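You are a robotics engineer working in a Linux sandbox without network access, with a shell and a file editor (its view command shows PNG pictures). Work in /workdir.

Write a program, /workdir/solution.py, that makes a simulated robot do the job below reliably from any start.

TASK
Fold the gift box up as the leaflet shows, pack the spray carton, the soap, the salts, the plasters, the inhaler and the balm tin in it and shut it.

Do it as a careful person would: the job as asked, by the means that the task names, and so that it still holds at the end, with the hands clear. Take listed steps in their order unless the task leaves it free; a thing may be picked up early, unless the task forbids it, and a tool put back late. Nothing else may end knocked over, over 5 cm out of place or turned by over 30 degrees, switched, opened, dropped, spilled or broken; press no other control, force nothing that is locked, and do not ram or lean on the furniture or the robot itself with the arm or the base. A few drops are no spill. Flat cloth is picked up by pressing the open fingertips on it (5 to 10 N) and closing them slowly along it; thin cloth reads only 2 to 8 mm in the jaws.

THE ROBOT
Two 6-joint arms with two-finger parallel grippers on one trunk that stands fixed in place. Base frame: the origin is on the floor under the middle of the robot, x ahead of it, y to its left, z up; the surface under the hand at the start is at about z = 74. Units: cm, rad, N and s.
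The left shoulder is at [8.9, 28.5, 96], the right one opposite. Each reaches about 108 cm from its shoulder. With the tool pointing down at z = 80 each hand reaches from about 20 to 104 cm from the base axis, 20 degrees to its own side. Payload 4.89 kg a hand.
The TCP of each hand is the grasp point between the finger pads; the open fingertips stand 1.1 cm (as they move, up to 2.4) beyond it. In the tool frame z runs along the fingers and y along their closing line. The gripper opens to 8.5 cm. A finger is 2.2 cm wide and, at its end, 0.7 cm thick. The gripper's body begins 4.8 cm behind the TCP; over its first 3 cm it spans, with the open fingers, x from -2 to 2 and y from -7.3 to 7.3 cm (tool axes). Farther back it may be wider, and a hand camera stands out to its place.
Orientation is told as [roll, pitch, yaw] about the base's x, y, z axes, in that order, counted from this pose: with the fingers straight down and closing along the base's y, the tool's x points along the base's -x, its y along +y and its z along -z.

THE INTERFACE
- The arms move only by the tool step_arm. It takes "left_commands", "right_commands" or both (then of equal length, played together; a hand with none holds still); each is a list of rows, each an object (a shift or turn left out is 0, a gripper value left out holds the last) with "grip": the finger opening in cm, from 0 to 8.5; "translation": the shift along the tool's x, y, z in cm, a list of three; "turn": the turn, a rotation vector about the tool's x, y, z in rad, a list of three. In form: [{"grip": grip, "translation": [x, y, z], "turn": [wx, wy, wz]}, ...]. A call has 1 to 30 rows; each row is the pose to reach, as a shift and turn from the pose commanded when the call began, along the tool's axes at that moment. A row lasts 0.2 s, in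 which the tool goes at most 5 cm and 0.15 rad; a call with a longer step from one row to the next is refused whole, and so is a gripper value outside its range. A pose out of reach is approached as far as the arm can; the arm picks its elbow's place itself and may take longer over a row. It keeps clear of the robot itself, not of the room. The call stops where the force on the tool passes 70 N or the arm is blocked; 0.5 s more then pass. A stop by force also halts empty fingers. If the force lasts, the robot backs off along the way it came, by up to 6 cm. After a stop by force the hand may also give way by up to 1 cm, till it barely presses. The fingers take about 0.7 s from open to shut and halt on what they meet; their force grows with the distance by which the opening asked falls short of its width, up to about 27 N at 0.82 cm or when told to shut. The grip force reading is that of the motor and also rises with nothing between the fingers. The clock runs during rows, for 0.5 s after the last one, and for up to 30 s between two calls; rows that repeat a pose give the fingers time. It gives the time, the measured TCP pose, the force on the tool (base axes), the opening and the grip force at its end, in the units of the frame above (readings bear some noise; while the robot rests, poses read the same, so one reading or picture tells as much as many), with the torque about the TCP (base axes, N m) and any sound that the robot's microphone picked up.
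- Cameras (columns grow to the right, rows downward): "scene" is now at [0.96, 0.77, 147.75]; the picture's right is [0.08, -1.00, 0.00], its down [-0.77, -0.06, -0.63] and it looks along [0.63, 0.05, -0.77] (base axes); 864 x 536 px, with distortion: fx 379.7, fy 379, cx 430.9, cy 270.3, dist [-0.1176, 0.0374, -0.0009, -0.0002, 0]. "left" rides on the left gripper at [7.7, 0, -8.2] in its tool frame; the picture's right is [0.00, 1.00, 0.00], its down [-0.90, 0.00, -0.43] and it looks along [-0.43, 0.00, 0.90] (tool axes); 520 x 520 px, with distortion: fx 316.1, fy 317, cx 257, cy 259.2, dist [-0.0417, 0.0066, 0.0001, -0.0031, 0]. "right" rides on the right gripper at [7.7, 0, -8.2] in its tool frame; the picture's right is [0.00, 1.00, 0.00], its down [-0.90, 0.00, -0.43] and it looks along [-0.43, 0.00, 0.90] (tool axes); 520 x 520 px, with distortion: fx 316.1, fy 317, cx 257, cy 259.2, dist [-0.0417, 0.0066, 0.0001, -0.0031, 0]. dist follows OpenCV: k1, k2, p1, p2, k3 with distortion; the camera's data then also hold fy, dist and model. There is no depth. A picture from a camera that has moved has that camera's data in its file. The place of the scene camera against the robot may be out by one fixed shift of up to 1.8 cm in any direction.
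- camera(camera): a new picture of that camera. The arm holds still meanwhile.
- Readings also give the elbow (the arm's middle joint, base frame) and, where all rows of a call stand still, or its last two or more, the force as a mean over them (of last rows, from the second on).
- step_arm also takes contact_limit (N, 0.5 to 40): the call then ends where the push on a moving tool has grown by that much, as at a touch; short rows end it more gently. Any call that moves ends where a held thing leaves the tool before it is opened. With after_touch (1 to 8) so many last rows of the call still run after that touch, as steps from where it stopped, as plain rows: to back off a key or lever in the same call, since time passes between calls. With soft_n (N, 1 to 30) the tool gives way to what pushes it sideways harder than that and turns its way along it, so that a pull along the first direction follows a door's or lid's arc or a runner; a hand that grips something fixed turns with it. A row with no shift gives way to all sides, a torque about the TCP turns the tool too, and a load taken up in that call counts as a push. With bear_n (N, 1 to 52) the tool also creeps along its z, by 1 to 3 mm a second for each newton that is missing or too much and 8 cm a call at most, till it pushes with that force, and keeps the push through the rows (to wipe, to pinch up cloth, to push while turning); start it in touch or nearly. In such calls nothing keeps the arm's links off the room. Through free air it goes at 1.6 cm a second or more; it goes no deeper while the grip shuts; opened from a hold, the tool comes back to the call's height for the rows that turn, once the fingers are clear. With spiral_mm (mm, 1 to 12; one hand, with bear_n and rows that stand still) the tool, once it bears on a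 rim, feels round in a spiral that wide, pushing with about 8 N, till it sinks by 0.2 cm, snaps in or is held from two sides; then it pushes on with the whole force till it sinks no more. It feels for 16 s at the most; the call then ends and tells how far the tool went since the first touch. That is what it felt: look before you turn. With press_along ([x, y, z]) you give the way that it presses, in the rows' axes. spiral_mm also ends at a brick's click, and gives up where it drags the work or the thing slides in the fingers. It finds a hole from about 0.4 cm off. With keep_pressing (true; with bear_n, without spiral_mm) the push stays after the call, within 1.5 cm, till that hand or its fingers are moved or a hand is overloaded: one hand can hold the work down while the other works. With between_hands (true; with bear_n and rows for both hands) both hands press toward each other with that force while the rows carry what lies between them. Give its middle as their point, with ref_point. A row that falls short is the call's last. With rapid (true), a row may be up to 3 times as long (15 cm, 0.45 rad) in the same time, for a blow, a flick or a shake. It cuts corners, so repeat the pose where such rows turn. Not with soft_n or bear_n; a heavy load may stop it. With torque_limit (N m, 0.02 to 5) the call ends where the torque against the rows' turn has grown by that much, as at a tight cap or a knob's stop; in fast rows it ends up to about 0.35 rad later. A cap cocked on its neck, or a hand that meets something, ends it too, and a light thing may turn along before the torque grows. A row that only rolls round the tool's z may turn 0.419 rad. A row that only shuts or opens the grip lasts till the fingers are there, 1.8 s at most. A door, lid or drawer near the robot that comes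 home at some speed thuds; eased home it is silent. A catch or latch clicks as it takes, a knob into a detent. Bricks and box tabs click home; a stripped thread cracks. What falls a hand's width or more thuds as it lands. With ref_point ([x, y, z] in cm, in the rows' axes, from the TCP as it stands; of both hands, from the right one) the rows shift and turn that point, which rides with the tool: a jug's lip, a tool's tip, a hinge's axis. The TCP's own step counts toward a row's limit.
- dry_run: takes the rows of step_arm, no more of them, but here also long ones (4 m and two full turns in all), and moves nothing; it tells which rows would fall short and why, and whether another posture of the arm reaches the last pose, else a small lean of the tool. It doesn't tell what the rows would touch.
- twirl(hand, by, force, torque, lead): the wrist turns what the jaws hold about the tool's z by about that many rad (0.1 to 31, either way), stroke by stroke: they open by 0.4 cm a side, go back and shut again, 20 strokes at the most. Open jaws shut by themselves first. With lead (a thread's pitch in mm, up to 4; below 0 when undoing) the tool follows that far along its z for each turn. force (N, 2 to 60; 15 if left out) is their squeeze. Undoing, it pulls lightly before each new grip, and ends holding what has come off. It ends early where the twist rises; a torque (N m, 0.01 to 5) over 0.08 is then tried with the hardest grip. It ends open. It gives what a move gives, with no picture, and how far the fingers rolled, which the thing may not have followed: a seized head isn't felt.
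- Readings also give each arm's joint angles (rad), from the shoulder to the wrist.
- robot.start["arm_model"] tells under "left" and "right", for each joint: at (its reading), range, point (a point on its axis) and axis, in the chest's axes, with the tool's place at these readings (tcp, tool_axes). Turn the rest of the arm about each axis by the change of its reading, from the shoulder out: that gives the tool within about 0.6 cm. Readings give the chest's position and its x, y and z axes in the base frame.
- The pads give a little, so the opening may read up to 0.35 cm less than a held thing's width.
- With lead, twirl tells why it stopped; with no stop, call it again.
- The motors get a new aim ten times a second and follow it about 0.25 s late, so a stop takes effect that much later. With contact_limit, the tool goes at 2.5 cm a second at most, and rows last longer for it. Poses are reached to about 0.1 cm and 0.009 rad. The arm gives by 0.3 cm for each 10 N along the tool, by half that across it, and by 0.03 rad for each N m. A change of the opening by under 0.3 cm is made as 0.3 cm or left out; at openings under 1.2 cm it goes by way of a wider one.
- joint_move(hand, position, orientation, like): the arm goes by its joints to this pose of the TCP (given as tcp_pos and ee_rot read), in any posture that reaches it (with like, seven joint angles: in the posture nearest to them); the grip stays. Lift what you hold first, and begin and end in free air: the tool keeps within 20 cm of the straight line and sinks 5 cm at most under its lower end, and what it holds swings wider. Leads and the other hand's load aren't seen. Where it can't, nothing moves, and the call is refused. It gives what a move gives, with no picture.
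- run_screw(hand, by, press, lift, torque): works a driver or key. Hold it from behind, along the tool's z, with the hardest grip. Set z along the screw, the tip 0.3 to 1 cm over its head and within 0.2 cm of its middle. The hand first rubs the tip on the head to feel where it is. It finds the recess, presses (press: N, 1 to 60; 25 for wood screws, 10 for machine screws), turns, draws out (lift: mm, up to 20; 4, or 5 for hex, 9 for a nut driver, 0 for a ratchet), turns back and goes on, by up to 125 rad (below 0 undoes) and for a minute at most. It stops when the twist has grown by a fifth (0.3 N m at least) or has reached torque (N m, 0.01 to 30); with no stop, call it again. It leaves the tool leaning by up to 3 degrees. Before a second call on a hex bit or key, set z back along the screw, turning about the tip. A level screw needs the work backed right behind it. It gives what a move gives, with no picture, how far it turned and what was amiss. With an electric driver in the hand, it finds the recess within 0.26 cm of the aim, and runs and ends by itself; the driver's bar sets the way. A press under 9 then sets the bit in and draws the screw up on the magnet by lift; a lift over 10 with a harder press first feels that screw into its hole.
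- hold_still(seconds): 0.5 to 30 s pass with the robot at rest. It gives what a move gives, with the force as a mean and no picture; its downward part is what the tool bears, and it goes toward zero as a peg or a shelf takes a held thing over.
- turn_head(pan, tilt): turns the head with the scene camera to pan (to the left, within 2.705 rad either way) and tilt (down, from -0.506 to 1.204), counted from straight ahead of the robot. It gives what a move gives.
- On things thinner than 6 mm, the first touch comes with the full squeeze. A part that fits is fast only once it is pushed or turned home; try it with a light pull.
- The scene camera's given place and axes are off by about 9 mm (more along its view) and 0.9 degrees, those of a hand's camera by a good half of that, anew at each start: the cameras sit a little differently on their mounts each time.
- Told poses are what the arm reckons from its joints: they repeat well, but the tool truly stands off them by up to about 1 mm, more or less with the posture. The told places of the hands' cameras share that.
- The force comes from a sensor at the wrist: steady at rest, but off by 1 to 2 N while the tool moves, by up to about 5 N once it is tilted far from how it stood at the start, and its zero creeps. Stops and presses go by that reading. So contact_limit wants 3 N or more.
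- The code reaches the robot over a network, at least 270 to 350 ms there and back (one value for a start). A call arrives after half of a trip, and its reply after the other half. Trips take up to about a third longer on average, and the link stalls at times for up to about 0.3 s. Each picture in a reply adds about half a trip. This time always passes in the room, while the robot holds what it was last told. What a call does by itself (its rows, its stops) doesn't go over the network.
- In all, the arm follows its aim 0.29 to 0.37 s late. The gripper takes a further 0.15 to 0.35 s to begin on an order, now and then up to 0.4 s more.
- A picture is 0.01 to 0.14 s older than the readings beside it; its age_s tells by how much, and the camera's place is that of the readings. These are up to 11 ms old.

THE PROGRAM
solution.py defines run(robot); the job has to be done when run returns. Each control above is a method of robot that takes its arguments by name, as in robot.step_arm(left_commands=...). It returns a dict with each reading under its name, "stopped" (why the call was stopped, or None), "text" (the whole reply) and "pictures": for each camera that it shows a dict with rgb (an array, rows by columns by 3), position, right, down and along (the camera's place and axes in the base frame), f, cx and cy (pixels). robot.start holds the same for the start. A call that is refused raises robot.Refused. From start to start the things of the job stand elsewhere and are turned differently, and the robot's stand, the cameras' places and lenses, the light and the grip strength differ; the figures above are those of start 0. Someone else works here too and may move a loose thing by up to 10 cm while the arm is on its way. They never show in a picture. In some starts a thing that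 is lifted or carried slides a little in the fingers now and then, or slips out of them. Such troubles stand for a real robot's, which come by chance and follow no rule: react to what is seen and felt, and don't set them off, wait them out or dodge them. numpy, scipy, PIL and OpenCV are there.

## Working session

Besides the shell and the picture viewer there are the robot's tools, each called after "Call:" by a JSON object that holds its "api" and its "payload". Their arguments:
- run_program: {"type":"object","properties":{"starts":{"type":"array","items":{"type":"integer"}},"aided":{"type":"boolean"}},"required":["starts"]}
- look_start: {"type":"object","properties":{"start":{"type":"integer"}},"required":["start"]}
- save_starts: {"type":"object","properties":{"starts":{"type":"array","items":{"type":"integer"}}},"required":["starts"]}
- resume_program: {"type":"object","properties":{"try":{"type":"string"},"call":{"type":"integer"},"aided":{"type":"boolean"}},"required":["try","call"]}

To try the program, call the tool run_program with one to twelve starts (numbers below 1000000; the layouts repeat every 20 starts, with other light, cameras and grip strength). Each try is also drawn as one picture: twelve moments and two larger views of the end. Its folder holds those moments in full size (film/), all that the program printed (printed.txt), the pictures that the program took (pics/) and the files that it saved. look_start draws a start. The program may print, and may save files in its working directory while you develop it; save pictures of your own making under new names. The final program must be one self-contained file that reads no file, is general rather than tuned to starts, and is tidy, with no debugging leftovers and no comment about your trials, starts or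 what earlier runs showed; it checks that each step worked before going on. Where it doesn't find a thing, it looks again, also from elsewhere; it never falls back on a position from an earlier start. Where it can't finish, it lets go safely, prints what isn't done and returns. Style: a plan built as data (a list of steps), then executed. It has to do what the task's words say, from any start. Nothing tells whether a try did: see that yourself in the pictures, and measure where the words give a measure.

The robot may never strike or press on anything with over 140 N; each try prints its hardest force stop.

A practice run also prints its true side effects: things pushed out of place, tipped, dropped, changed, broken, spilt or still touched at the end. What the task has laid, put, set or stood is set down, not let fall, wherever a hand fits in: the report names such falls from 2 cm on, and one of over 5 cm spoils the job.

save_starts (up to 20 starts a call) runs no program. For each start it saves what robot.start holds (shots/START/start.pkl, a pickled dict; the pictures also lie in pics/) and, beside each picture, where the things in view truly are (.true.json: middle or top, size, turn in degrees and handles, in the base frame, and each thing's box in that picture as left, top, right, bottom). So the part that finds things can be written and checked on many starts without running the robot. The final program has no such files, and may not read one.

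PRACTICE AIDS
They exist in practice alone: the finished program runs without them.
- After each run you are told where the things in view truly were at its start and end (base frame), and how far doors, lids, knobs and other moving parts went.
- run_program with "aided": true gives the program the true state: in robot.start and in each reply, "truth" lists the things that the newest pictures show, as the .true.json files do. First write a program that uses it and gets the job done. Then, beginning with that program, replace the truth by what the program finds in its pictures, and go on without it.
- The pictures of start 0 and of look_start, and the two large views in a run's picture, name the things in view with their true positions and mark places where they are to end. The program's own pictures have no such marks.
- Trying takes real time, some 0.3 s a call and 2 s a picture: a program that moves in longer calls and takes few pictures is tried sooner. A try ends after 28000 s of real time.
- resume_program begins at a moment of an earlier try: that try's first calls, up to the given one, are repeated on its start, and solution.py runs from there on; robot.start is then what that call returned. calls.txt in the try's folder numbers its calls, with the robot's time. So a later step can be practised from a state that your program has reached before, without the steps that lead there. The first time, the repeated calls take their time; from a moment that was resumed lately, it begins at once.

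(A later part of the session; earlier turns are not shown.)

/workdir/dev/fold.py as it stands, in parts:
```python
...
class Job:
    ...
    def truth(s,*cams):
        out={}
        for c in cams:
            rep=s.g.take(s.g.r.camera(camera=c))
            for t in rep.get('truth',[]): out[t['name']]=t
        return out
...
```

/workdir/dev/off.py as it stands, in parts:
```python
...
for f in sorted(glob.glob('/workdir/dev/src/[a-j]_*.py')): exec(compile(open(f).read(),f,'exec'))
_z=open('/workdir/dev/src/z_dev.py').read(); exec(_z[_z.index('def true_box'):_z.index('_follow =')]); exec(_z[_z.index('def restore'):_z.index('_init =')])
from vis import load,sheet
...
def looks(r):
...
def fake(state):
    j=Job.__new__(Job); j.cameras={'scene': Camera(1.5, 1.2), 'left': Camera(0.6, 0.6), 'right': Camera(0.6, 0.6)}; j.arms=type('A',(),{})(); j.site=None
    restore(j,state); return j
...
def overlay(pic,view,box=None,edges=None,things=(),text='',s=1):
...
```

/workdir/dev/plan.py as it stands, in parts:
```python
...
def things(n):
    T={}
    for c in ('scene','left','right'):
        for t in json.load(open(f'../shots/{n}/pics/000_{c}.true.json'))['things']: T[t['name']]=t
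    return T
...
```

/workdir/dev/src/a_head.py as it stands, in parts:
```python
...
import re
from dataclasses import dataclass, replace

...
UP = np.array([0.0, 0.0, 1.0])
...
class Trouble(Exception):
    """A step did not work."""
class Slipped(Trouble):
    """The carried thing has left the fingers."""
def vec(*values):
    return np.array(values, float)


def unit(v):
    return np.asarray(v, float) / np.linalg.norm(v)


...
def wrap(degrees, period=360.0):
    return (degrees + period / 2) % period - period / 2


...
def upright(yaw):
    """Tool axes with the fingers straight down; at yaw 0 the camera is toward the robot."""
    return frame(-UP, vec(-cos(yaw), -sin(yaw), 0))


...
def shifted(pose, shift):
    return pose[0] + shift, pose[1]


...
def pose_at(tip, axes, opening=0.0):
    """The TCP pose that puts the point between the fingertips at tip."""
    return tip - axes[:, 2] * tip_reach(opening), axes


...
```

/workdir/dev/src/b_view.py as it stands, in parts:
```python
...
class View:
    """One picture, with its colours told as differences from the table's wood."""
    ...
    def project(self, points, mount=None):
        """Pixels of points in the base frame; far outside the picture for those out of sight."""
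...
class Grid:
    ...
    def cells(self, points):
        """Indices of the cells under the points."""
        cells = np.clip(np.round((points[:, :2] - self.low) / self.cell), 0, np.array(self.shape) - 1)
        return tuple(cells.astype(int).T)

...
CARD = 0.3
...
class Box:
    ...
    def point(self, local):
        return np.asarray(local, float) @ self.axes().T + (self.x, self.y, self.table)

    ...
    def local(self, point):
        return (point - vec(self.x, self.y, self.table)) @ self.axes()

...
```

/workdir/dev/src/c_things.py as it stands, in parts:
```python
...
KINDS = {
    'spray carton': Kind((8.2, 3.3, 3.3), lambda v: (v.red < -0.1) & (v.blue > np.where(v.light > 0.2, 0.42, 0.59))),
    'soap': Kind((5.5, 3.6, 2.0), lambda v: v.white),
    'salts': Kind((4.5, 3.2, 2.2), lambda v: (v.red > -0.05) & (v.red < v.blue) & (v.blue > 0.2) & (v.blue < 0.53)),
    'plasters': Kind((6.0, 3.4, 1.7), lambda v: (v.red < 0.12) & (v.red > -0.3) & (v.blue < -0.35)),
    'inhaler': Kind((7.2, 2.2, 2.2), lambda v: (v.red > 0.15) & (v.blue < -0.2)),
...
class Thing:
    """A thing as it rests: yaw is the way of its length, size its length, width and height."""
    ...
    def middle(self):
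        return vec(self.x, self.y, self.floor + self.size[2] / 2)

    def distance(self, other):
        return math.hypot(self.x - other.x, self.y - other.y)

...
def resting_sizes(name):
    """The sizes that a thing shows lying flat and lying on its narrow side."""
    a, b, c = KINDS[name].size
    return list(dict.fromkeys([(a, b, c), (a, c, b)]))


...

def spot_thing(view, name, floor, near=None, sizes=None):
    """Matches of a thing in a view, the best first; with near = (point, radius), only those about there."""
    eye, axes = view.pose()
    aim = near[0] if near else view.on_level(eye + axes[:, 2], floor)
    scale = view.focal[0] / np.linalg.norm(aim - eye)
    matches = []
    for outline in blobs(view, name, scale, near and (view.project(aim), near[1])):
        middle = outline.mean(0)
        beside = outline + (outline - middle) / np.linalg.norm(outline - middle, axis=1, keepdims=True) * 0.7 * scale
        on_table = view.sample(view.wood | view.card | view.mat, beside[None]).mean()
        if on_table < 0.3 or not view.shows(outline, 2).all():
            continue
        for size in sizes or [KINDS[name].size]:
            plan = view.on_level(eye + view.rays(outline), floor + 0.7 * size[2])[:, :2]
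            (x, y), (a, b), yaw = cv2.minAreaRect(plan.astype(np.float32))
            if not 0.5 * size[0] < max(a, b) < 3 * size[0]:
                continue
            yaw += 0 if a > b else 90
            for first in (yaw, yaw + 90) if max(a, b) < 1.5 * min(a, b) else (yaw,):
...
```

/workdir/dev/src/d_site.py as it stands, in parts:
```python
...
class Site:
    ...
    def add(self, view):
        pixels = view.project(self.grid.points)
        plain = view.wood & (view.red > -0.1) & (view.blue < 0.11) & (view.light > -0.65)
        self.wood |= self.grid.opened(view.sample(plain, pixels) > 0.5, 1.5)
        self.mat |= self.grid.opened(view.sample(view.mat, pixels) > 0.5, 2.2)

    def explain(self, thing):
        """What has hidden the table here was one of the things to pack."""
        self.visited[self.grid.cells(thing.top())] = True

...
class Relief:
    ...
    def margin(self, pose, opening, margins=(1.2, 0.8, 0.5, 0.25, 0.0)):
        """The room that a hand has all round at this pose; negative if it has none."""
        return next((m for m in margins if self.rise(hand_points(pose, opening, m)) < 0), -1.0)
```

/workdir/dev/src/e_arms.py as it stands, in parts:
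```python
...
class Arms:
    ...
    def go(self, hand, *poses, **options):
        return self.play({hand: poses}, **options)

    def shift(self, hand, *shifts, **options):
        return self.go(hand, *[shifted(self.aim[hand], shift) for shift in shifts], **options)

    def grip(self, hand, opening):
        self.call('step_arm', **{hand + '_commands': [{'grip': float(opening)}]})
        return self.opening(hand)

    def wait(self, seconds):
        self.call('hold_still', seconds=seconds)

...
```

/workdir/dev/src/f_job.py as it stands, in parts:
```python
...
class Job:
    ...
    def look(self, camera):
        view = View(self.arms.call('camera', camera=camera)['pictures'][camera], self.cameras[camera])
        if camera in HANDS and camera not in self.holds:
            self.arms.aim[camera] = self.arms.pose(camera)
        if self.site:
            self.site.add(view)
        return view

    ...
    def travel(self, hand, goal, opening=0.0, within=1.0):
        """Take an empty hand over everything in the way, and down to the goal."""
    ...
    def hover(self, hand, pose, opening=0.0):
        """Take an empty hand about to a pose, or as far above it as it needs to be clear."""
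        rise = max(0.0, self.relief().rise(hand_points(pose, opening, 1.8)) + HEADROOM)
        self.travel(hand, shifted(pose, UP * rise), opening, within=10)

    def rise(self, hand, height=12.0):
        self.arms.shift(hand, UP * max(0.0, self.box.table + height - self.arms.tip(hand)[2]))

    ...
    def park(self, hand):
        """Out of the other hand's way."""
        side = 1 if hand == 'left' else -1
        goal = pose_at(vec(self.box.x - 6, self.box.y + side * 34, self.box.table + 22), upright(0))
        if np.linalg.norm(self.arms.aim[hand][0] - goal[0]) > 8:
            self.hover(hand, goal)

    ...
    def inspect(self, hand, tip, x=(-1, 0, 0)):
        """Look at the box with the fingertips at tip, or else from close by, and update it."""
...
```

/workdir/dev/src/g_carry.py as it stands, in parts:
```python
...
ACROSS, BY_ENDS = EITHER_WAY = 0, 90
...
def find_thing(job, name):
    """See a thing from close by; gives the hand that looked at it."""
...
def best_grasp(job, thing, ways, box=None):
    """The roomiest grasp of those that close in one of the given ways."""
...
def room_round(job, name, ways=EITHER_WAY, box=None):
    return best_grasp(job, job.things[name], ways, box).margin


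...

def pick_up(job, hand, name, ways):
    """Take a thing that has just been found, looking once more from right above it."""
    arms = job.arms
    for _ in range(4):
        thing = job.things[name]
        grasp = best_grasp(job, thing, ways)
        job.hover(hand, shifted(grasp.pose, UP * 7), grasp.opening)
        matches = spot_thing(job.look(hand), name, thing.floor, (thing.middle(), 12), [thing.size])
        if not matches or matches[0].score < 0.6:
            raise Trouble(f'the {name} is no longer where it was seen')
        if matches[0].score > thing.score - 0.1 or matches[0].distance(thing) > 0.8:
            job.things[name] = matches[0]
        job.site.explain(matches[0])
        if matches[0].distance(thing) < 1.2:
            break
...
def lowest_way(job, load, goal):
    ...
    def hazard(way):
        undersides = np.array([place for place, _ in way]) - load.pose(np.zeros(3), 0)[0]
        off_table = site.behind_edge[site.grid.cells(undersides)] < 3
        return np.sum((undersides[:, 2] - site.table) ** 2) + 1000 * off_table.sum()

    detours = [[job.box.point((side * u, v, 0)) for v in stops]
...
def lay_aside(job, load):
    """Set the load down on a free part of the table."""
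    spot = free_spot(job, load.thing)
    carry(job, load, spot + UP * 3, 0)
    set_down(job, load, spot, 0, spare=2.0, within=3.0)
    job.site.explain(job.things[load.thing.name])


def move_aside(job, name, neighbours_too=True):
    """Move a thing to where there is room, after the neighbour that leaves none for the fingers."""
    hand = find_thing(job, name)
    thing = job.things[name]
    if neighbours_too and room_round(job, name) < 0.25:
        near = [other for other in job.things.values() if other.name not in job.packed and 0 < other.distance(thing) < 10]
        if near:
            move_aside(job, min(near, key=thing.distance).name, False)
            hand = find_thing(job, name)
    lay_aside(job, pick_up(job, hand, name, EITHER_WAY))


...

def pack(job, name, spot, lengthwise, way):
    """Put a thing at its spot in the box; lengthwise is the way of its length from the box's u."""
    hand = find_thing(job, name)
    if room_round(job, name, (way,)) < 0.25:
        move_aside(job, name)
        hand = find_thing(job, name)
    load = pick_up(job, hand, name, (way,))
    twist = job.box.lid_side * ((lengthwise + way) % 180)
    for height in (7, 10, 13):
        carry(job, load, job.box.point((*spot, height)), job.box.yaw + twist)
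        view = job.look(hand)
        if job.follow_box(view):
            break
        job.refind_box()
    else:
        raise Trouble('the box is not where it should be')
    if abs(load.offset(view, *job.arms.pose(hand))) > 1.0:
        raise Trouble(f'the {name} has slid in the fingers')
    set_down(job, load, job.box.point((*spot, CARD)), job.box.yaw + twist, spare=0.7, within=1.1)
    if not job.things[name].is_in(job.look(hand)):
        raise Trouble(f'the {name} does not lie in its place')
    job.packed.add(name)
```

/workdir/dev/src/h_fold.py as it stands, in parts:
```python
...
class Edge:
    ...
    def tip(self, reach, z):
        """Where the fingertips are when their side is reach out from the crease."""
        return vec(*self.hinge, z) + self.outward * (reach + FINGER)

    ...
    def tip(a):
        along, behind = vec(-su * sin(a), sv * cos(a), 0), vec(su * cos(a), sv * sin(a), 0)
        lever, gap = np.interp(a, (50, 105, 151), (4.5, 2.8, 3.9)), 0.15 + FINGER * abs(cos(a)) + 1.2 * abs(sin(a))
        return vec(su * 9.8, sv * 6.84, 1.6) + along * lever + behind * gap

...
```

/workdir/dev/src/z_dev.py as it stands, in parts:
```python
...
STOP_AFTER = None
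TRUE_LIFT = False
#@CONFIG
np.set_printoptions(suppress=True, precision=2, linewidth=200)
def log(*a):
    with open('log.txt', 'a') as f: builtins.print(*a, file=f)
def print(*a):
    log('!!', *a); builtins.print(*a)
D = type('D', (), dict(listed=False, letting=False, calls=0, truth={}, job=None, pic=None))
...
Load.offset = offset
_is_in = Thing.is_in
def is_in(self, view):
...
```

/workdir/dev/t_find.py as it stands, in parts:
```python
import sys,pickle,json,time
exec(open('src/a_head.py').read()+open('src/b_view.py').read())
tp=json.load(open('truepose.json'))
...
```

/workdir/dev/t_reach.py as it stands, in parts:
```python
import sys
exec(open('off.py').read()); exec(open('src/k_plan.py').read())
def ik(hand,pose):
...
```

View /tmp/a.png

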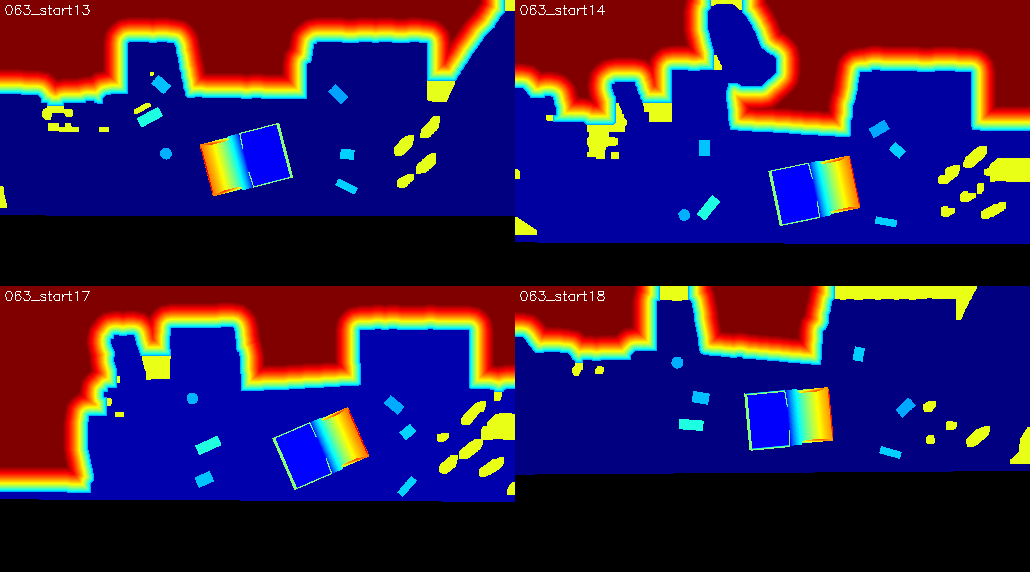

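```bash
cd /workdir/dev; python3 - <<'E'
p='src/g_carry.py'; s=open(p).read()
s=s.replace("""        off_table = site.behind_edge[site.grid.cells(undersides)] < 3
        return np.sum((undersides[:, 2] - site.table) ** 2) + 1000 * off_table.sum()
""","""        heights = undersides[:, 2] - site.table
        return np.sum(heights ** 2 + 1000 * (site.behind_edge[site.grid.cells(undersides)] < 2 + heights / 2))
""")
open(p,'w').write(s)
E
cat > t_inbox.py <<'E'
from off import *
import re,collections
R=collections.defaultdict(list); ims=[]
for r in sorted(glob.glob('/workdir/runs/063*')):
    calls=[int(m) for m in re.findall(r'placed (\d+)',open(r+'/log.txt').read())]
    for l in looks(r.split('/')[-1]):
        if l['call'] not in calls: continue
        j=fake(l['state']); v=View(l['pic'],j.cameras[l['camera']]); th=[]
        for n in KINDS:
            t=l['truth'].get(n)
            if not t or np.linalg.norm(j.box.local(vec(*t['centre']))[:2])>9: continue
            ms=[(spot_thing(v,n,j.box.table+f,sizes=resting_sizes(n)) or [None])[0] for f in (0.3,2.3)]
            a,b=ms
            if a: th.append(a)
            R[n].append((a.score if a else 0,b.score if b else 0,np.linalg.norm(a.middle()[:2]-t['centre'][:2]) if a else 9, a.size==KINDS[n].size if a else 0))
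        if l['call']==calls[-1]: ims.append(overlay(l['pic'],v,things=th))
for n,x in R.items():
    x=np.array(x,float); print(n,len(x),'score pct',np.percentile(x[:,0],[0,10,25,50]),'raised better',((x[:,1]>x[:,0])).sum(),'err pct',np.percentile(x[:,2],[50,75,90,100]),'flat',x[:,3].mean().round(2))
cv2.imwrite('/tmp/a.png',cv2.resize(np.vstack([np.hstack(ims[i:i+3]) for i in (0,3)]),None,fx=.8,fy=.8)[...,::-1])
E
python3 t_inbox.py
```

```text
soap 36 score pct [0.13 0.17 0.62 0.8 ] raised better 1 err pct [ 0.25  0.38 12.61 13.85] flat 0.72
balm tin 30 score pct [0.   0.   0.78 0.88] raised better 0 err pct [0.18 0.31 9.   9.  ] flat 0.8
inhaler 24 score pct [0.   0.   0.35 0.67] raised better 2 err pct [0.23 0.44 9.   9.  ] flat 0.83
plasters 18 score pct [0.   0.4  0.49 0.84] raised better 2 err pct [0.19 0.24 0.36 9.  ] flat 0.94
salts 12 score pct [0.53 0.53 0.55 0.6 ] raised better 2 err pct [0.19 0.23 0.27 0.31] flat 0.58
spray carton 6 score pct [0.67 0.69 0.71 0.72] raised better 3 err pct [0.26 0.36 0.42 0.47] flat 1.0
```

View /tmp/a.png

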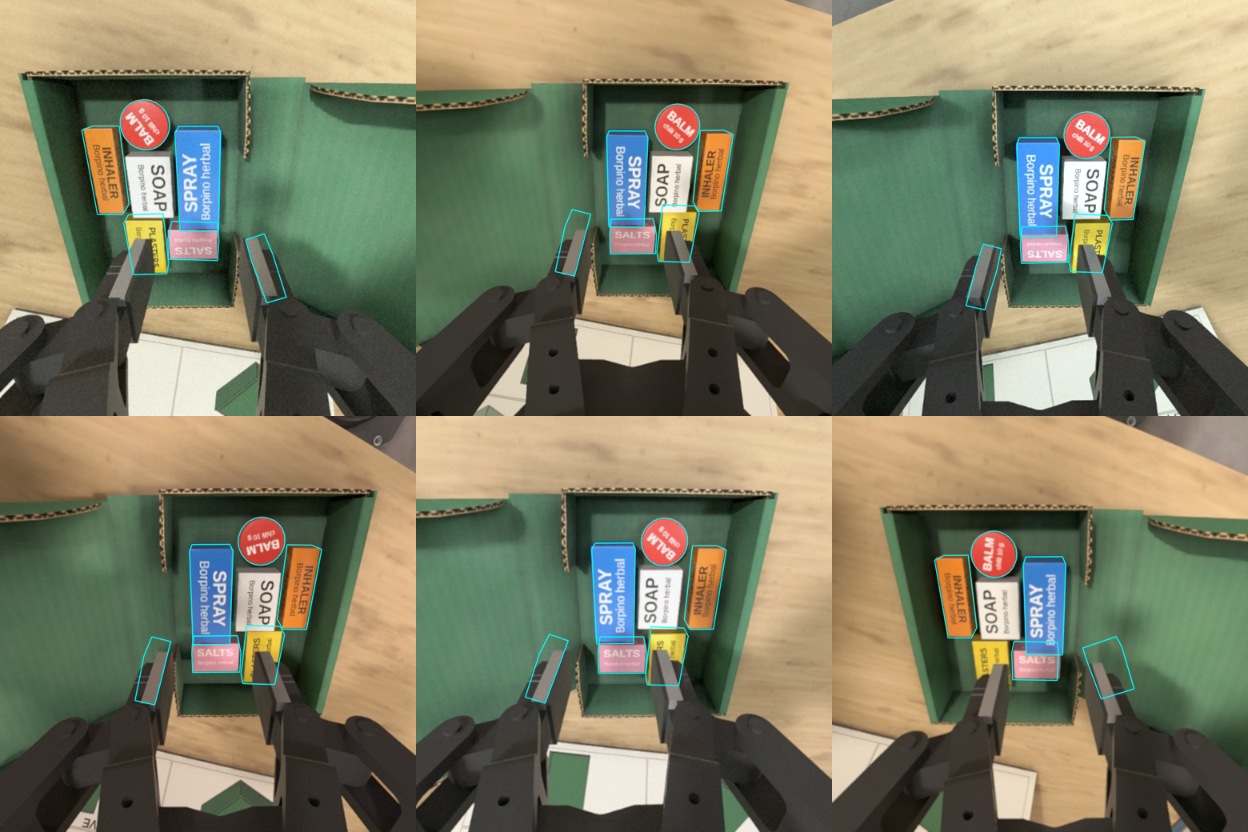

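```bash
cd /workdir/dev; python3 - <<'E'
p='src/c_things.py'; s=open(p).read()
s=s.replace('''def spot_thing(view, name, floor, near=None, sizes=None):
    """Matches of a thing in a view, the best first; with near = (point, radius), only those about there."""
''','''def spot_thing(view, name, floor, near=None, sizes=None, alone=True):
    """Matches of a thing in a view, the best first; with near = (point, radius), only those about there.

    A thing that lies alone has to have the table or the card round it.
    """
''')
s=s.replace("""view.mat, beside[None]).mean()
""","""view.mat, beside[None]).mean() if alone else 1.0
""")
open(p,'w').write(s)

p='src/g_carry.py'; s=open(p).read()
old=s[s.index('def pick_up('):s.index('    thing = job.things[name]\n    grasp = best_grasp(job, thing, ways)\n    if grasp.margin < 0')]
new='''def look_closer(job, hand, name, ways):
    """Look at a thing that has just been found once more, from right above it."""
    for _ in range(4):
        thing = job.things[name]
        grasp = best_grasp(job, thing, ways)
        job.hover(hand, shifted(grasp.pose, UP * 7), grasp.opening)
        matches = spot_thing(job.look(hand), name, thing.floor, (thing.middle(), 12), [thing.size])
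        if not matches or matches[0].score < 0.6:
            raise Trouble(f'the {name} is no longer where it was seen')
        if matches[0].score > thing.score - 0.1 or matches[0].distance(thing) > 0.8:
            job.things[name] = matches[0]
        job.site.explain(matches[0])
        if matches[0].distance(thing) < 1.2:
            break


def pick_up(job, hand, name, ways):
    """Take a thing in the roomiest of the given ways, and lift it."""
    arms = job.arms
'''
s=s.replace(old,new).replace("""    arms = job.arms
    thing = job.things[name]
    grasp = best_grasp(job, thing, ways)
    if grasp.margin < 0""","""    arms, thing = job.arms, job.things[name]
    grasp = best_grasp(job, thing, ways)
    if grasp.margin < 0""")
s=s.replace("""    lay_aside(job, pick_up(job, hand, name, EITHER_WAY))
""","""    look_closer(job, hand, name, EITHER_WAY)
    lay_aside(job, pick_up(job, hand, name, EITHER_WAY))
""")
old=s[s.index('def pack(job'):s.index("    twist = job.box.lid_side")]
new='''# ---------------------------------------------------------------- packing

@dataclass(frozen=True)
class Place:
    """A thing's spot in the box, the way of its length from the box's u, and how the fingers hold it."""
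    spot: tuple
    lengthwise: int
    way: int


PLACES = {
    'soap': Place((-1.1, -0.3), 0, ACROSS),
    'balm tin': Place((-6.25, -0.4), 0, ACROSS),
    'inhaler': Place((-2.3, -4.1), 0, BY_ENDS),
    'plasters': Place((5.15, -1.4), 0, ACROSS),
    'salts': Place((4.6, 3.2), 90, ACROSS),
    'spray carton': Place((-1.9, 3.8), 0, ACROSS),
}


def is_over_box(job, thing, margin):
    u, v, _ = job.box.local(thing.middle())
    return abs(u) < 9.7 + margin and -7.2 - margin < v < 22 + margin


def look_into_box(job, hand, stray):
    """Two views tell where the packed things lie, and also how high the stray one does; gives the names of those seen."""
    views, seen = [job.inspect(hand, (2, v, 15)) for v in (-4, 4)], set()
    box = job.box

    def merit(pair):
        return pair[0].score + pair[1].score - 0.5 * pair[0].distance(pair[1])

    for name in job.packed | {stray}:
        pairs = []
        for floor in box.table + CARD + np.arange(0, 4.1 if name == stray else 0.1, 0.5):
            for size in resting_sizes(name) if name == stray else [job.things[name].size]:
                first, second = (spot_thing(view, name, floor, (box.point((0, 2, 2)), 14), [size], alone=False)
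                                 for view in views)
                pairs += zip(first[:1], second[:1])
        if pairs and merit(max(pairs, key=merit)) > 0.8:
            job.things[name] = max(max(pairs, key=merit), key=lambda thing: thing.score)
            seen.add(name)
    return seen


def drag_inward(job, hand, name):
    """Press on a thing that leaves no room for the fingers, and slide it toward the box's middle."""
    arms, thing, relief = job.arms, job.things[name], job.relief(without=name)
    inward = unit((job.box.point((0, 0, 0)) - thing.middle()) * (1, 1, 0))
    top = thing.middle() + UP * thing.size[2] / 2 + 0.4 * inward
    pose = max((pose_at(top, upright(yaw)) for yaw in sorted(range(-90, 91, 15), key=abs)),
               key=lambda pose: relief.margin(pose, 0))
    job.travel(hand, shifted(pose, UP * 2.5))
    arms.go(hand, shifted(pose, -UP * 1.5), step=0.2, touch=4)
    arms.shift(hand, 3 * inward, step=0.4)
    job.rise(hand)


def take_out(job, stray):
    """Take out a thing that has slipped into the box, after the packed ones that are in the fingers' way."""
    hand = job.front_hand
    job.park(job.lid_hand)
    for _ in range(10):
        seen = look_into_box(job, hand, stray)
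        if stray not in seen or not is_over_box(job, job.things[stray], 0):
            return
        free = [job.things[name] for name in seen if room_round(job, name) >= 0.25]
        if not free:
            drag_inward(job, hand, stray)
            continue
        name = min(free, key=job.things[stray].distance).name
        job.packed.discard(name)
        lay_aside(job, pick_up(job, hand, name, EITHER_WAY))
        if name == stray:
            return
    raise Trouble(f'the {stray} cannot be got out of the box')


def put_in(job, name):
    """Take a thing from the table and set it down at its place in the box."""
    spot, lengthwise, way = astuple(PLACES[name])
    hand = find_thing(job, name)
    if room_round(job, name, (way,)) < 0.25:
        move_aside(job, name)
        hand = find_thing(job, name)
    look_closer(job, hand, name, (way,))
    load = pick_up(job, hand, name, (way,))
'''
s=s.replace(old,new)
s=s.rstrip('\n')+'''


def pack(job, name):
    """Pack a thing. What has slipped into the box comes out first, and what has come out goes in again."""
    for stray in KINDS.keys() - job.packed:
        if stray in job.things and is_over_box(job, job.things[stray], 5):
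            take_out(job, stray)
    for other in PLACES:
        if other not in job.packed:
            put_in(job, other)
        if other == name:
            break


'''
open(p,'w').write(s)
p='src/a_head.py'; s=open(p).read(); s=s.replace('import dataclass, replace','import astuple, dataclass, replace'); open(p,'w').write(s)
p='src/k_plan.py'; s=open(p).read()
import re
s=re.sub(r"pack, \(('[a-z ]+'), .*\)\),",r"pack, (\1,)),",s); open(p,'w').write(s)
p='src/z_dev.py'; s=open(p).read()
s=s.replace("TRUE_LIFT = False\n","TRUE_LIFT = False\nDROPS = {}\n")
s=s.replace("_is_in = Thing.is_in","""_carry = carry
def carry(job, load, point, yaw):
    if load.thing.name in DROPS and np.linalg.norm(job.box.local(point)[:2]) < 9:
        u, v, tw = DROPS.pop(load.thing.name); point = job.box.point((u, v, 7))
        _carry(job, load, point, yaw + tw); job.arms.grip(load.hand, min(8.5, load.grasp.width + 0.8)); job.arms.wait(1); log('   DROP', D.calls, job.box.local(job.arms.tip(load.hand)))
        raise Slipped('dropped for a test')
    _carry(job, load, point, yaw)
_into = look_into_box
def look_into_box(job, hand, stray):
    t0 = time.process_time(); seen = _into(job, hand, stray)
    log('   into', D.pic, '%.1fs' % (time.process_time() - t0), *['\\n      %s %s y%.0f h%.1f s%.2f room %.2f' % (n[:5], job.box.local(t.middle()), wrap(t.yaw - job.box.yaw, 180), t.size[2], t.score, room_round(job, n)) + (' true %s y%.0f t%s' % (job.box.local(vec(*D.truth[n]['centre'])), wrap(D.truth[n].get('yaw', 0) - job.box.yaw, 180), D.truth[n].get('tilt')) if n in D.truth else '') for n, t in job.things.items() if n in seen and (n == stray or n in D.truth and np.linalg.norm(t.middle() - D.truth[n]['centre']) > 0.35)], 'unseen', (job.packed | {stray}) - seen)
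    return seen
_drag = drag_inward
def drag_inward(job, hand, name):
    log('   drag', D.calls, name); _drag(job, hand, name)
_is_in = Thing.is_in""")
open(p,'w').write(s)
E
cat mk; grep -n "pack" src/k_plan.py
```

```text
#!/usr/bin/env python3
# mk real | mk dev [stop=N] [from=RUN:STEP]
import sys,glob,base64,zlib,pickle,py_compile
src=''.join(open(f).read() for f in sorted(glob.glob('/workdir/dev/src/[a-y]_*.py')))
if sys.argv[1]=='dev':
    o=dict(a.split('=') for a in sys.argv[2:]); c=''
    if 'stop' in o: c+='STOP_AFTER = %s\n'%o['stop']
    if 'lift' in o: c+='TRUE_LIFT = True\n'
    if 'from' in o:
        r,k=o['from'].split(':'); d=glob.glob('/workdir/runs/%s*'%r)[0]; z=open(d+'/state%02d.z'%int(k),'rb').read()
        c+='RESUME = (%d, %r)\n'%(int(k),base64.b64encode(z).decode()); print(d.split('/')[-1],'call',pickle.loads(zlib.decompress(z))['calls'])
    src+=open('/workdir/dev/src/z_dev.py').read().replace('#@CONFIG\n',c)
open('/workdir/solution.py','w').write(src); py_compile.compile('/workdir/solution.py',doraise=True)
30:    Step('pack the soap', pack, ('soap',)),
31:    Step('pack the balm tin', pack, ('balm tin',)),
32:    Step('pack the inhaler', pack, ('inhaler',)),
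33:    Step('pack the plasters', pack, ('plasters',)),
34:    Step('pack the salts', pack, ('salts',)),
35:    Step('pack the spray carton', pack, ('spray carton',)),
```

```bash
cd /workdir/dev; sed -i "s|    if 'lift' in o|    if 'drop' in o: c+='DROPS = %s\\\\n'%o['drop']\n    if 'lift' in o|" mk; ./mk dev from=063_start13:19 "drop={'balm tin':(-6.25,-0.4,0),'inhaler':(0,0,20),'plasters':(5.8,-4.2,0),'salts':(3,12,0),'spray carton':(-1.9,3.8,0)}"; grep -n "^DROPS" ../solution.py
```

```text
063_start13 call 293
1861:DROPS = {}
1862:DROPS = {'balm tin':(-6.25,-0.4,0),'inhaler':(0,0,20),'plasters':(5.8,-4.2,0),'salts':(3,12,0),'spray carton':(-1.9,3.8,0)}
```

Call:
{"api": "resume_program", "payload": {"try": "063_start13", "call": 293, "aided": true}}

```text
start 13: the program ran to its end; ended at 1122 s after 193 calls; force stops 0; side effects: none; picture: runs/064_start13/film.png
truly, at the start (base frame, cm): gift box middle [59.9, -2.7, 74.1], turned 15.0 degrees; spray carton middle [73.8, 37.6, 75.6], turned 119.0 degrees; gift box inside top [59.9, -2.6, 74.3], turned 15.0 degrees; soap middle [85.3, 33.6, 75.0], turned 48.0 degrees; salts middle [61.2, -31.4, 75.1], turned -95.0 degrees; plasters middle [81.9, -28.3, 74.8], turned 45.0 degrees; inhaler middle [49.6, -31.0, 75.1], turned -116.0 degrees; balm tin middle [61.2, 32.1, 74.9], turned -145.0 degrees; gift box inner wall middle [63.9, -17.2, 74.1], turned to 0.0 degrees (shut 90.0, open 0.0); gift box wall top middle [63.2, -14.6, 74.1], turned to -0.0 degrees (shut 90.0, open 0.0); gift box left front ear middle [50.9, -15.3, 74.1], turned to -0.0 degrees (shut 90.0, open 0.0); gift box front wall middle [62.5, -12.0, 74.1], turned to -0.0 degrees (shut 90.0, open 0.0); gift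 box right lid wing middle [65.5, 18.4, 74.1], turned to 0.0 degrees (shut 90.0, open 0.0); gift box lid flap middle [52.7, 23.5, 74.1], turned to 0.0 degrees (shut 90.0, open 0.0); gift box lid middle [55.0, 15.2, 74.1], turned to 0.0 degrees (shut 90.0, open 0.0); gift box right back ear middle [69.0, 9.6, 74.1], turned to 0.0 degrees (shut 90.0, open 0.0)
truly, at the end (base frame, cm): gift box middle [60.5, -2.7, 74.1], turned 14.0 degrees; spray carton middle [73.8, 37.6, 75.6], turned 119.0 degrees; gift box inside top [60.5, -2.5, 74.3], turned 14.0 degrees; soap middle [59.6, -3.4, 75.3], turned 14.0 degrees; salts middle [61.2, -31.4, 75.1], turned -95.0 degrees; plasters middle [81.9, -28.3, 74.8], turned 45.0 degrees; inhaler middle [49.6, -31.0, 75.1], turned -116.0 degrees; balm tin middle [61.2, -12.0, 75.9], turned -179.0 degrees; gift box lid flap middle [55.3, 17.7, 87.6], turned to 53.0 degrees (shut 90.0, open 0.0); gift box lid middle [56.5, 12.9, 81.3], turned to 3.4 degrees (shut 90.0, open 0.0); gift box right lid wing middle [65.3, 14.2, 82.9], turned to 100.4 degrees (shut 90.0, open 0.0); purple sample bottle middle [61.6, -49.0, 77.5], turned -78.0 degrees; gift box left lid wing middle [48.1, 9.8, 82.9], turned to 99.5 degrees (shut 90.0, open 0.0); green sample bottle middle [67.6, -58.0, 77.5], turned -96.0 degrees; gift box back wall middle [58.3, 6.1, 75.6], turned to 36.9 degrees (shut 90.0, open 0.0); gift box wall top middle [62.2, -9.3, 79.0], turned to 80.5 degrees (shut 90.0, open 0.0)
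truly, parts that move: gift box inner wall turns from 90 (shut) to 0 (open) degrees: 0 at the start, -0.2 to 109.1 on the way, 98.5 at the end; gift box wall top turns from 90 (shut) to 0 (open) degrees: -0 at the start, -0.5 to 98 on the way, 80.5 at the end; gift box left front ear turns from 90 (shut) to 0 (open) degrees: -0 at the start, -17.4 to 145.1 on the way, 89.6 at the end; gift box front wall turns from 90 (shut) to 0 (open) degrees: -0 at the start, -0 to 91.6 on the way, 89.5 at the end; gift box right lid wing turns from 90 (shut) to 0 (open) degrees: 0 at the start, 0 to 172 on the way, 100.4 at the end; gift box lid flap turns from 90 (shut) to 0 (open) degrees: 0 at the start, 0 to 99.2 on the way, 53 at the end; gift box lid turns from 90 (shut) to 0 (open) degrees: 0 at the start, -0.1 to 13.1 on the way, 3.4 at the end; gift box right back ear turns from 90 (shut) to 0 (open) degrees: 0 at the start, -20.9 to 146.2 on the way, 86.9 at the end
pack the balm tin: dropped for a test
the balm tin is not in the fingers
pack the balm tin: it has slipped out of the fingers
the balm tin is not in the fingers
pack the balm tin: the balm tin is not to be seen
pack the balm tin: the balm tin is not to be seen
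pack the balm tin: the balm tin is not to be seen
Not done: pack the balm tin; pack the inhaler; pack the plasters; pack the salts; pack the spray carton; shut the lid
```

```bash
cd /workdir/dev; head -30 ../runs/064_start13/log.txt | cut -c1-200; cat lk; ./lk 064 300:335 5 0.45
```

```text
19 pack the balm tin: call 293 t 720
   seat 301 balm  -0.00 [-0.08 -0.01 -0.02] tilt 0
   DROP 305 [-6.3  -0.39  8.36]
!! pack the balm tin: dropped for a test
!! the balm tin is not in the fingers
   pic 312 ok 131 12 err -0.01 -0.15 -0.1 wt 90/80
   pic 314 ok 118 19 err 0.02 -0.14 0.2 fw 95/100 wt 90/80
   into 314 2.7s 
      balm  [-6.28 -0.57  1.2 ] y42 h1.8 s0.99 room 0.80 true [-6.18 -0.52  1.22] y33 t0 unseen set()
   seat 318 balm  0.00 [-0.01  0.02  0.06] tilt 0
   seat 332 balm  0.00 [ 0.05  0.   -0.05] tilt 0
   stop 334 stopped in row 9 (right hand): the held thing left the tool; the commanded pose is now the
!! pack the balm tin: it has slipped out of the fingers
!! the balm tin is not in the fingers
   off 349 right 0.0 cm 0.0 deg [ 0.2 -0.1 -0.1] [0. 0. 0.] ['right hand out of reach, approached as far as the arm can: row 19 (row 19: joint 3 at its end (1 is at the shoulder); short by 0.5 cm and 
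   off 351 right 0.0 cm 0.0 deg [-0.1 -0.3  0.3] [0. 0. 0.] ['right hand out of reach, approached as far as the arm can: row 4 (row 4: joint 3 at its end (1 is at the shoulder); short by 1.1 cm and 0.
!! pack the balm tin: the balm tin is not to be seen
   off 393 right 0.0 cm 0.0 deg [-0.1 -0.1 -0.3] [0. 0. 0.] ['right hand out of reach, approached as far as the arm can: row 26 (row 26: joint 3 at its end (1 is at the shoulder); short by 0.7 cm and 
   off 395 right 0.0 cm 0.0 deg [-0.4 -0.1  0.3] [0. 0. 0.] ['right hand out of reach, approached as far as the arm can: row 4 (row 4: joint 3 at its end (1 is at the shoulder); short by 1.0 cm and 0.
!! pack the balm tin: the balm tin is not to be seen
   off 441 right 0.0 cm 0.0 deg [-0.5 -0.3  0.2] [0. 0. 0.] ['right hand out of reach, approached as far as the arm can: row 26 (row 26: joint 3 at its end (1 is at the shoulder); short by 1.2 cm and 
   off 443 right 0.0 cm 0.0 deg [-0.6 -0.6  0.1] [0. 0. 0.] ['right hand out of reach, approached as far as the arm can: row 4 (row 4: joint 3 at its end (1 is at the shoulder); short by 1.1 cm and 0.
!! pack the balm tin: the balm tin is not to be seen
!! Not done: pack the balm tin; pack the inhaler; pack the plasters; pack the salts; pack the spray carton; shut the lid
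#!/usr/bin/env python3
import sys; sys.path.insert(0,'/workdir/dev')
from off import *
# lk run calls|a:b [cols] [scale]
L=looks(sys.argv[1])
if ':' in sys.argv[2]: a,b=map(int,sys.argv[2].split(':')); L=[l for l in L if a<=l['call']<=b]
else: L=[l for l in L if str(l['call']) in sys.argv[2].split(',')]
ims=[]
for l in L:
    im=(255*(l['pic']['rgb']/255.)**0.8).astype(np.uint8)
    if im.shape[1]>520: im=np.ascontiguousarray(im[8:528,172:692])
    cv2.putText(im,'%d %s'%(l['call'],l['camera']),(4,16),0,0.6,(255,255,255),2); ims.append(im)
sheet(ims,int(sys.argv[3]) if len(sys.argv)>3 else 3,'/tmp/a.png',float(sys.argv[4]) if len(sys.argv)>4 else 1); print([l['call'] for l in L])
[301, 312, 314, 318, 326, 328, 332]
```

View /tmp/a.png

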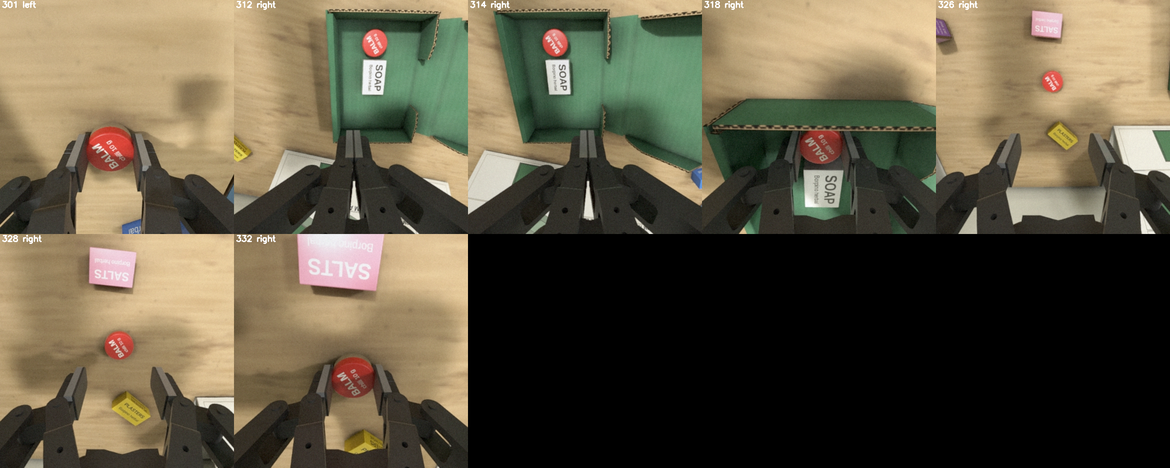

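```bash
cd /workdir/dev; ./lk 064 335:385 5 0.45; python3 - <<'E'
from off import *
for l in looks('064'):
    if 335<l['call']<345:
        j=fake(l['state']); t=l['truth'].get('balm tin'); print(l['call'],t, j.box.local(j.things['balm tin'].middle()) if 'balm tin' in j.things else None)
        v=View(l['pic'],j.cameras[l['camera']]); print(spot_thing(v,'balm tin',74,sizes=resting_sizes('balm tin')))
E
```

```text
[340, 342, 344, 346, 348, 350, 352, 355, 357, 359, 361, 363, 365, 367, 369, 372, 374, 376, 378, 380, 382, 384]
340 {'name': 'balm tin', 'centre': [61.2, -12.0, 75.9], 'size': [3.7, 3.7, 1.8], 'yaw': -179.0, 'tilt': 131, 'foot_top_z': [73.6, 78.2]} [ -2.74 -12.78   0.9 ]
[Thing(name='balm tin', x=np.float64(60.892901661707874), y=np.float64(-11.010627671781402), yaw=np.float64(22.36745812430951), floor=74, size=(3.7, 1.8, 3.7), score=np.float64(0.6072189893875123))]
342 {'name': 'balm tin', 'centre': [61.2, -12.0, 75.9], 'size': [3.7, 3.7, 1.8], 'yaw': -179.0, 'tilt': 131, 'foot_top_z': [73.6, 78.2]} [ -2.74 -12.78   0.9 ]
[]
344 {'name': 'balm tin', 'centre': [61.2, -12.0, 75.9], 'size': [3.7, 3.7, 1.8], 'yaw': -179.0, 'tilt': 131, 'foot_top_z': [73.6, 78.2]} [ -2.74 -12.78   0.9 ]
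[Thing(name='balm tin', x=np.float64(55.67854709420919), y=np.float64(-57.390609123513336), yaw=np.float64(100.63613555656124), floor=74, size=(3.7, 1.8, 3.7), score=np.float64(0.6772806242640156)), Thing(name='balm tin', x=np.float64(63.98497055679021), y=np.float64(-113.10961586790262), yaw=np.float64(131.26248529235156), floor=74, size=(3.7, 1.8, 3.7), score=np.float64(0.659899175271198))]
```

View /tmp/a.png

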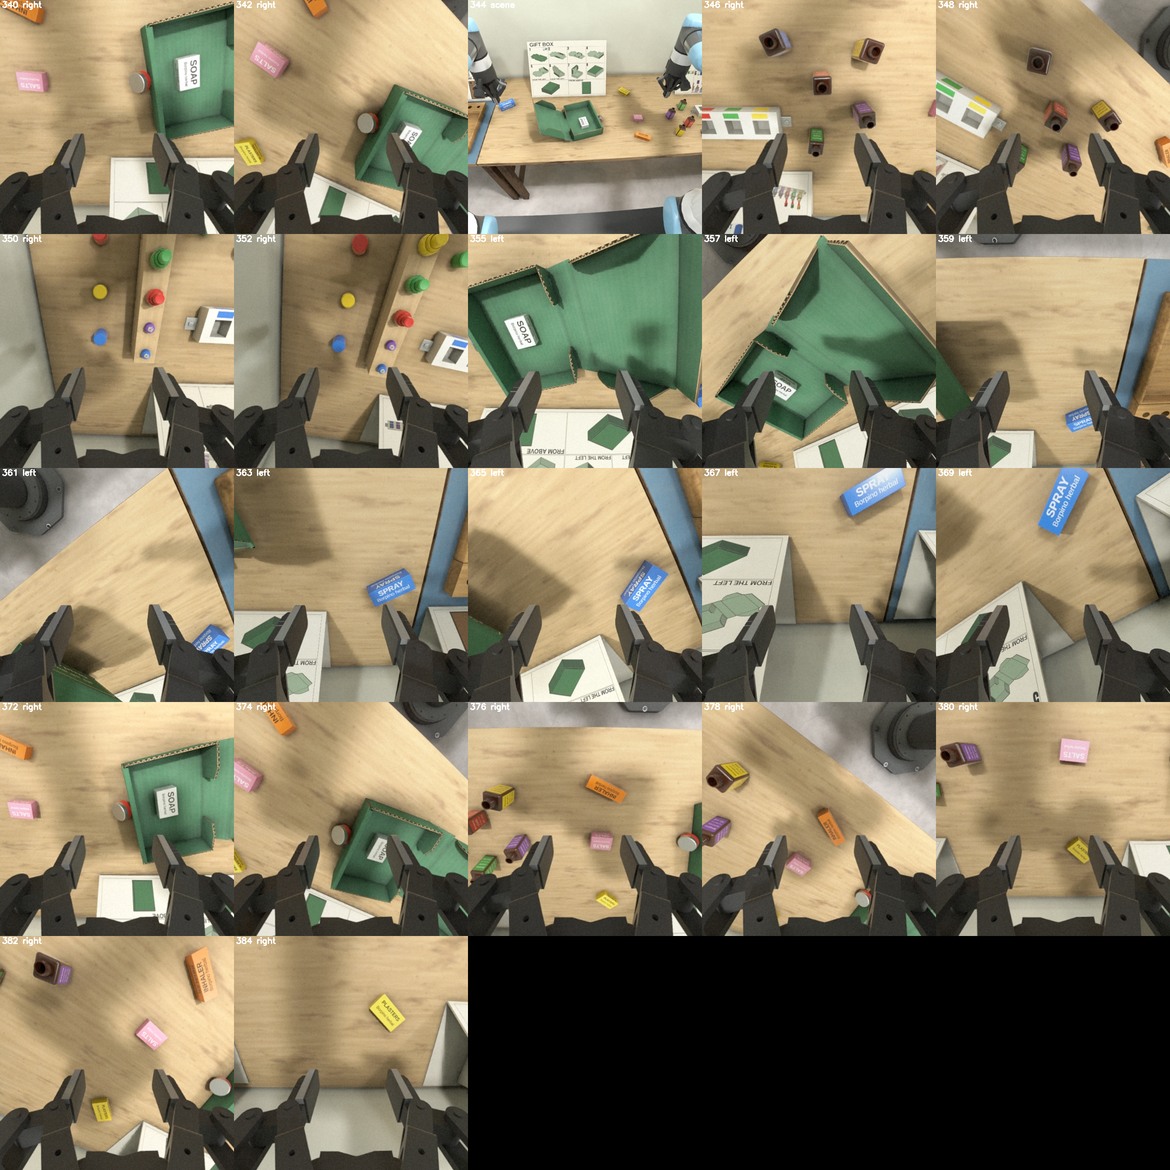

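```bash
cd /workdir/dev; cat > t_tin.py <<'E'
from off import *
ims=[];ms=[]
for l in looks('064'):
    if l['call'] in (301,312,326,328,340,342,372,374,376,382):
        j=fake(l['state']); t=l['truth'].get('balm tin'); v=View(l['pic'],j.cameras[l['camera']])
        p=v.project(vec(*t['centre'])); r=int(3.2*316/np.linalg.norm(v.pose()[0]-t['centre']))
        c=lambda im:cv2.resize(cv2.getRectSubPix(im,(2*r,2*r),tuple(map(float,p))),(200,200),interpolation=cv2.INTER_CUBIC)
        m=np.zeros((520,520,3),np.uint8); m[v.wood]=(150,120,60); m[v.card]=(0,120,0); m[v.white]=255; m[KINDS['balm tin'].colour(v)]=(255,0,0)
        ims.append(c(l['pic']['rgb'])); ms.append(c(m)); x,y=p.astype(int); print(l['call'],[round(float(a[y,x]),2) for a in (v.red,v.blue,v.light)])
cv2.imwrite('/tmp/a.png',np.vstack([np.hstack(a[i:i+5]) for i in (0,5) for a in (ims,ms)])[...,::-1])
E
python3 t_tin.py
```

```text
301 [0.33, 0.27, 0.1]
312 [0.16, 0.34, 0.38]
326 [0.9, 0.21, -0.33]
328 [0.82, 0.23, -0.37]
340 [-0.07, 0.13, -0.15]
342 [-0.13, 0.17, -0.27]
372 [-0.04, 0.08, -0.32]
374 [-0.1, 0.08, -0.28]
376 [-0.18, 0.22, -0.04]
382 [-0.18, 0.27, 0.11]
```

View /tmp/a.png

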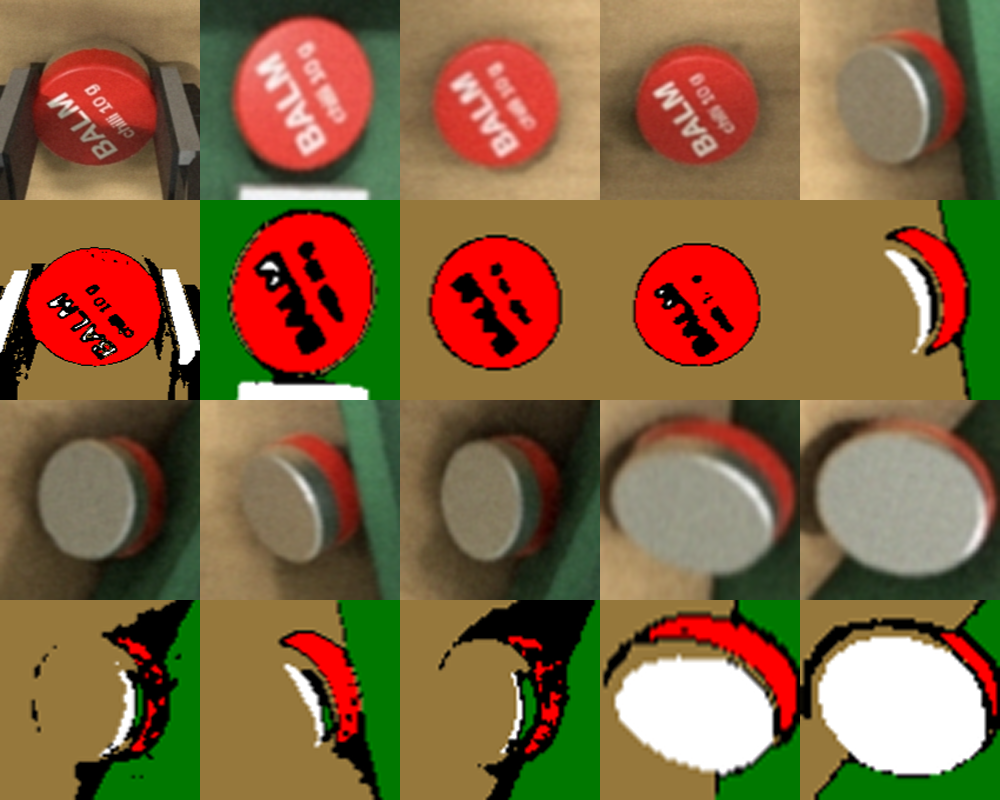

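```bash
cd /workdir/dev; grep "seat" /workdir/runs/0[4-6]*/log.txt | tr -d '[]' | python3 -c "
import sys,numpy as np
R=[]
for l in sys.stdin:
    p=l.split()
    try: R.append((p[0].split('/')[3],p[2],p[3],float(p[4]),*map(float,p[5:8]),p[-1]))
    except: pass
print(len(R)); z=np.array([r[6] for r in R]); print(np.percentile(z,[0,1,50,99,100]))
for r in R:
    if abs(r[6])>0.2 or abs(r[4])>0.4 or r[7] not in('0','1','None'): print(r)
"
```

```text
266
[-0.13   -0.12    0.      0.2365  0.69  ]
('044_start3', '351', 'salts', 0.27, 0.07, -0.01, 0.69, '0')
('044_start6', '253', 'soap', 0.0, 0.5, 0.04, -0.02, '0')
('044_start6', '256', 'soap', 0.23, 0.54, -0.0, -0.05, '1')
('044_start8', '257', 'soap', 0.1, 0.21, 0.09, 0.36, '1')
('044_start8', '352', 'spray', 0.01, 0.14, 0.02, 0.44, '0')
```

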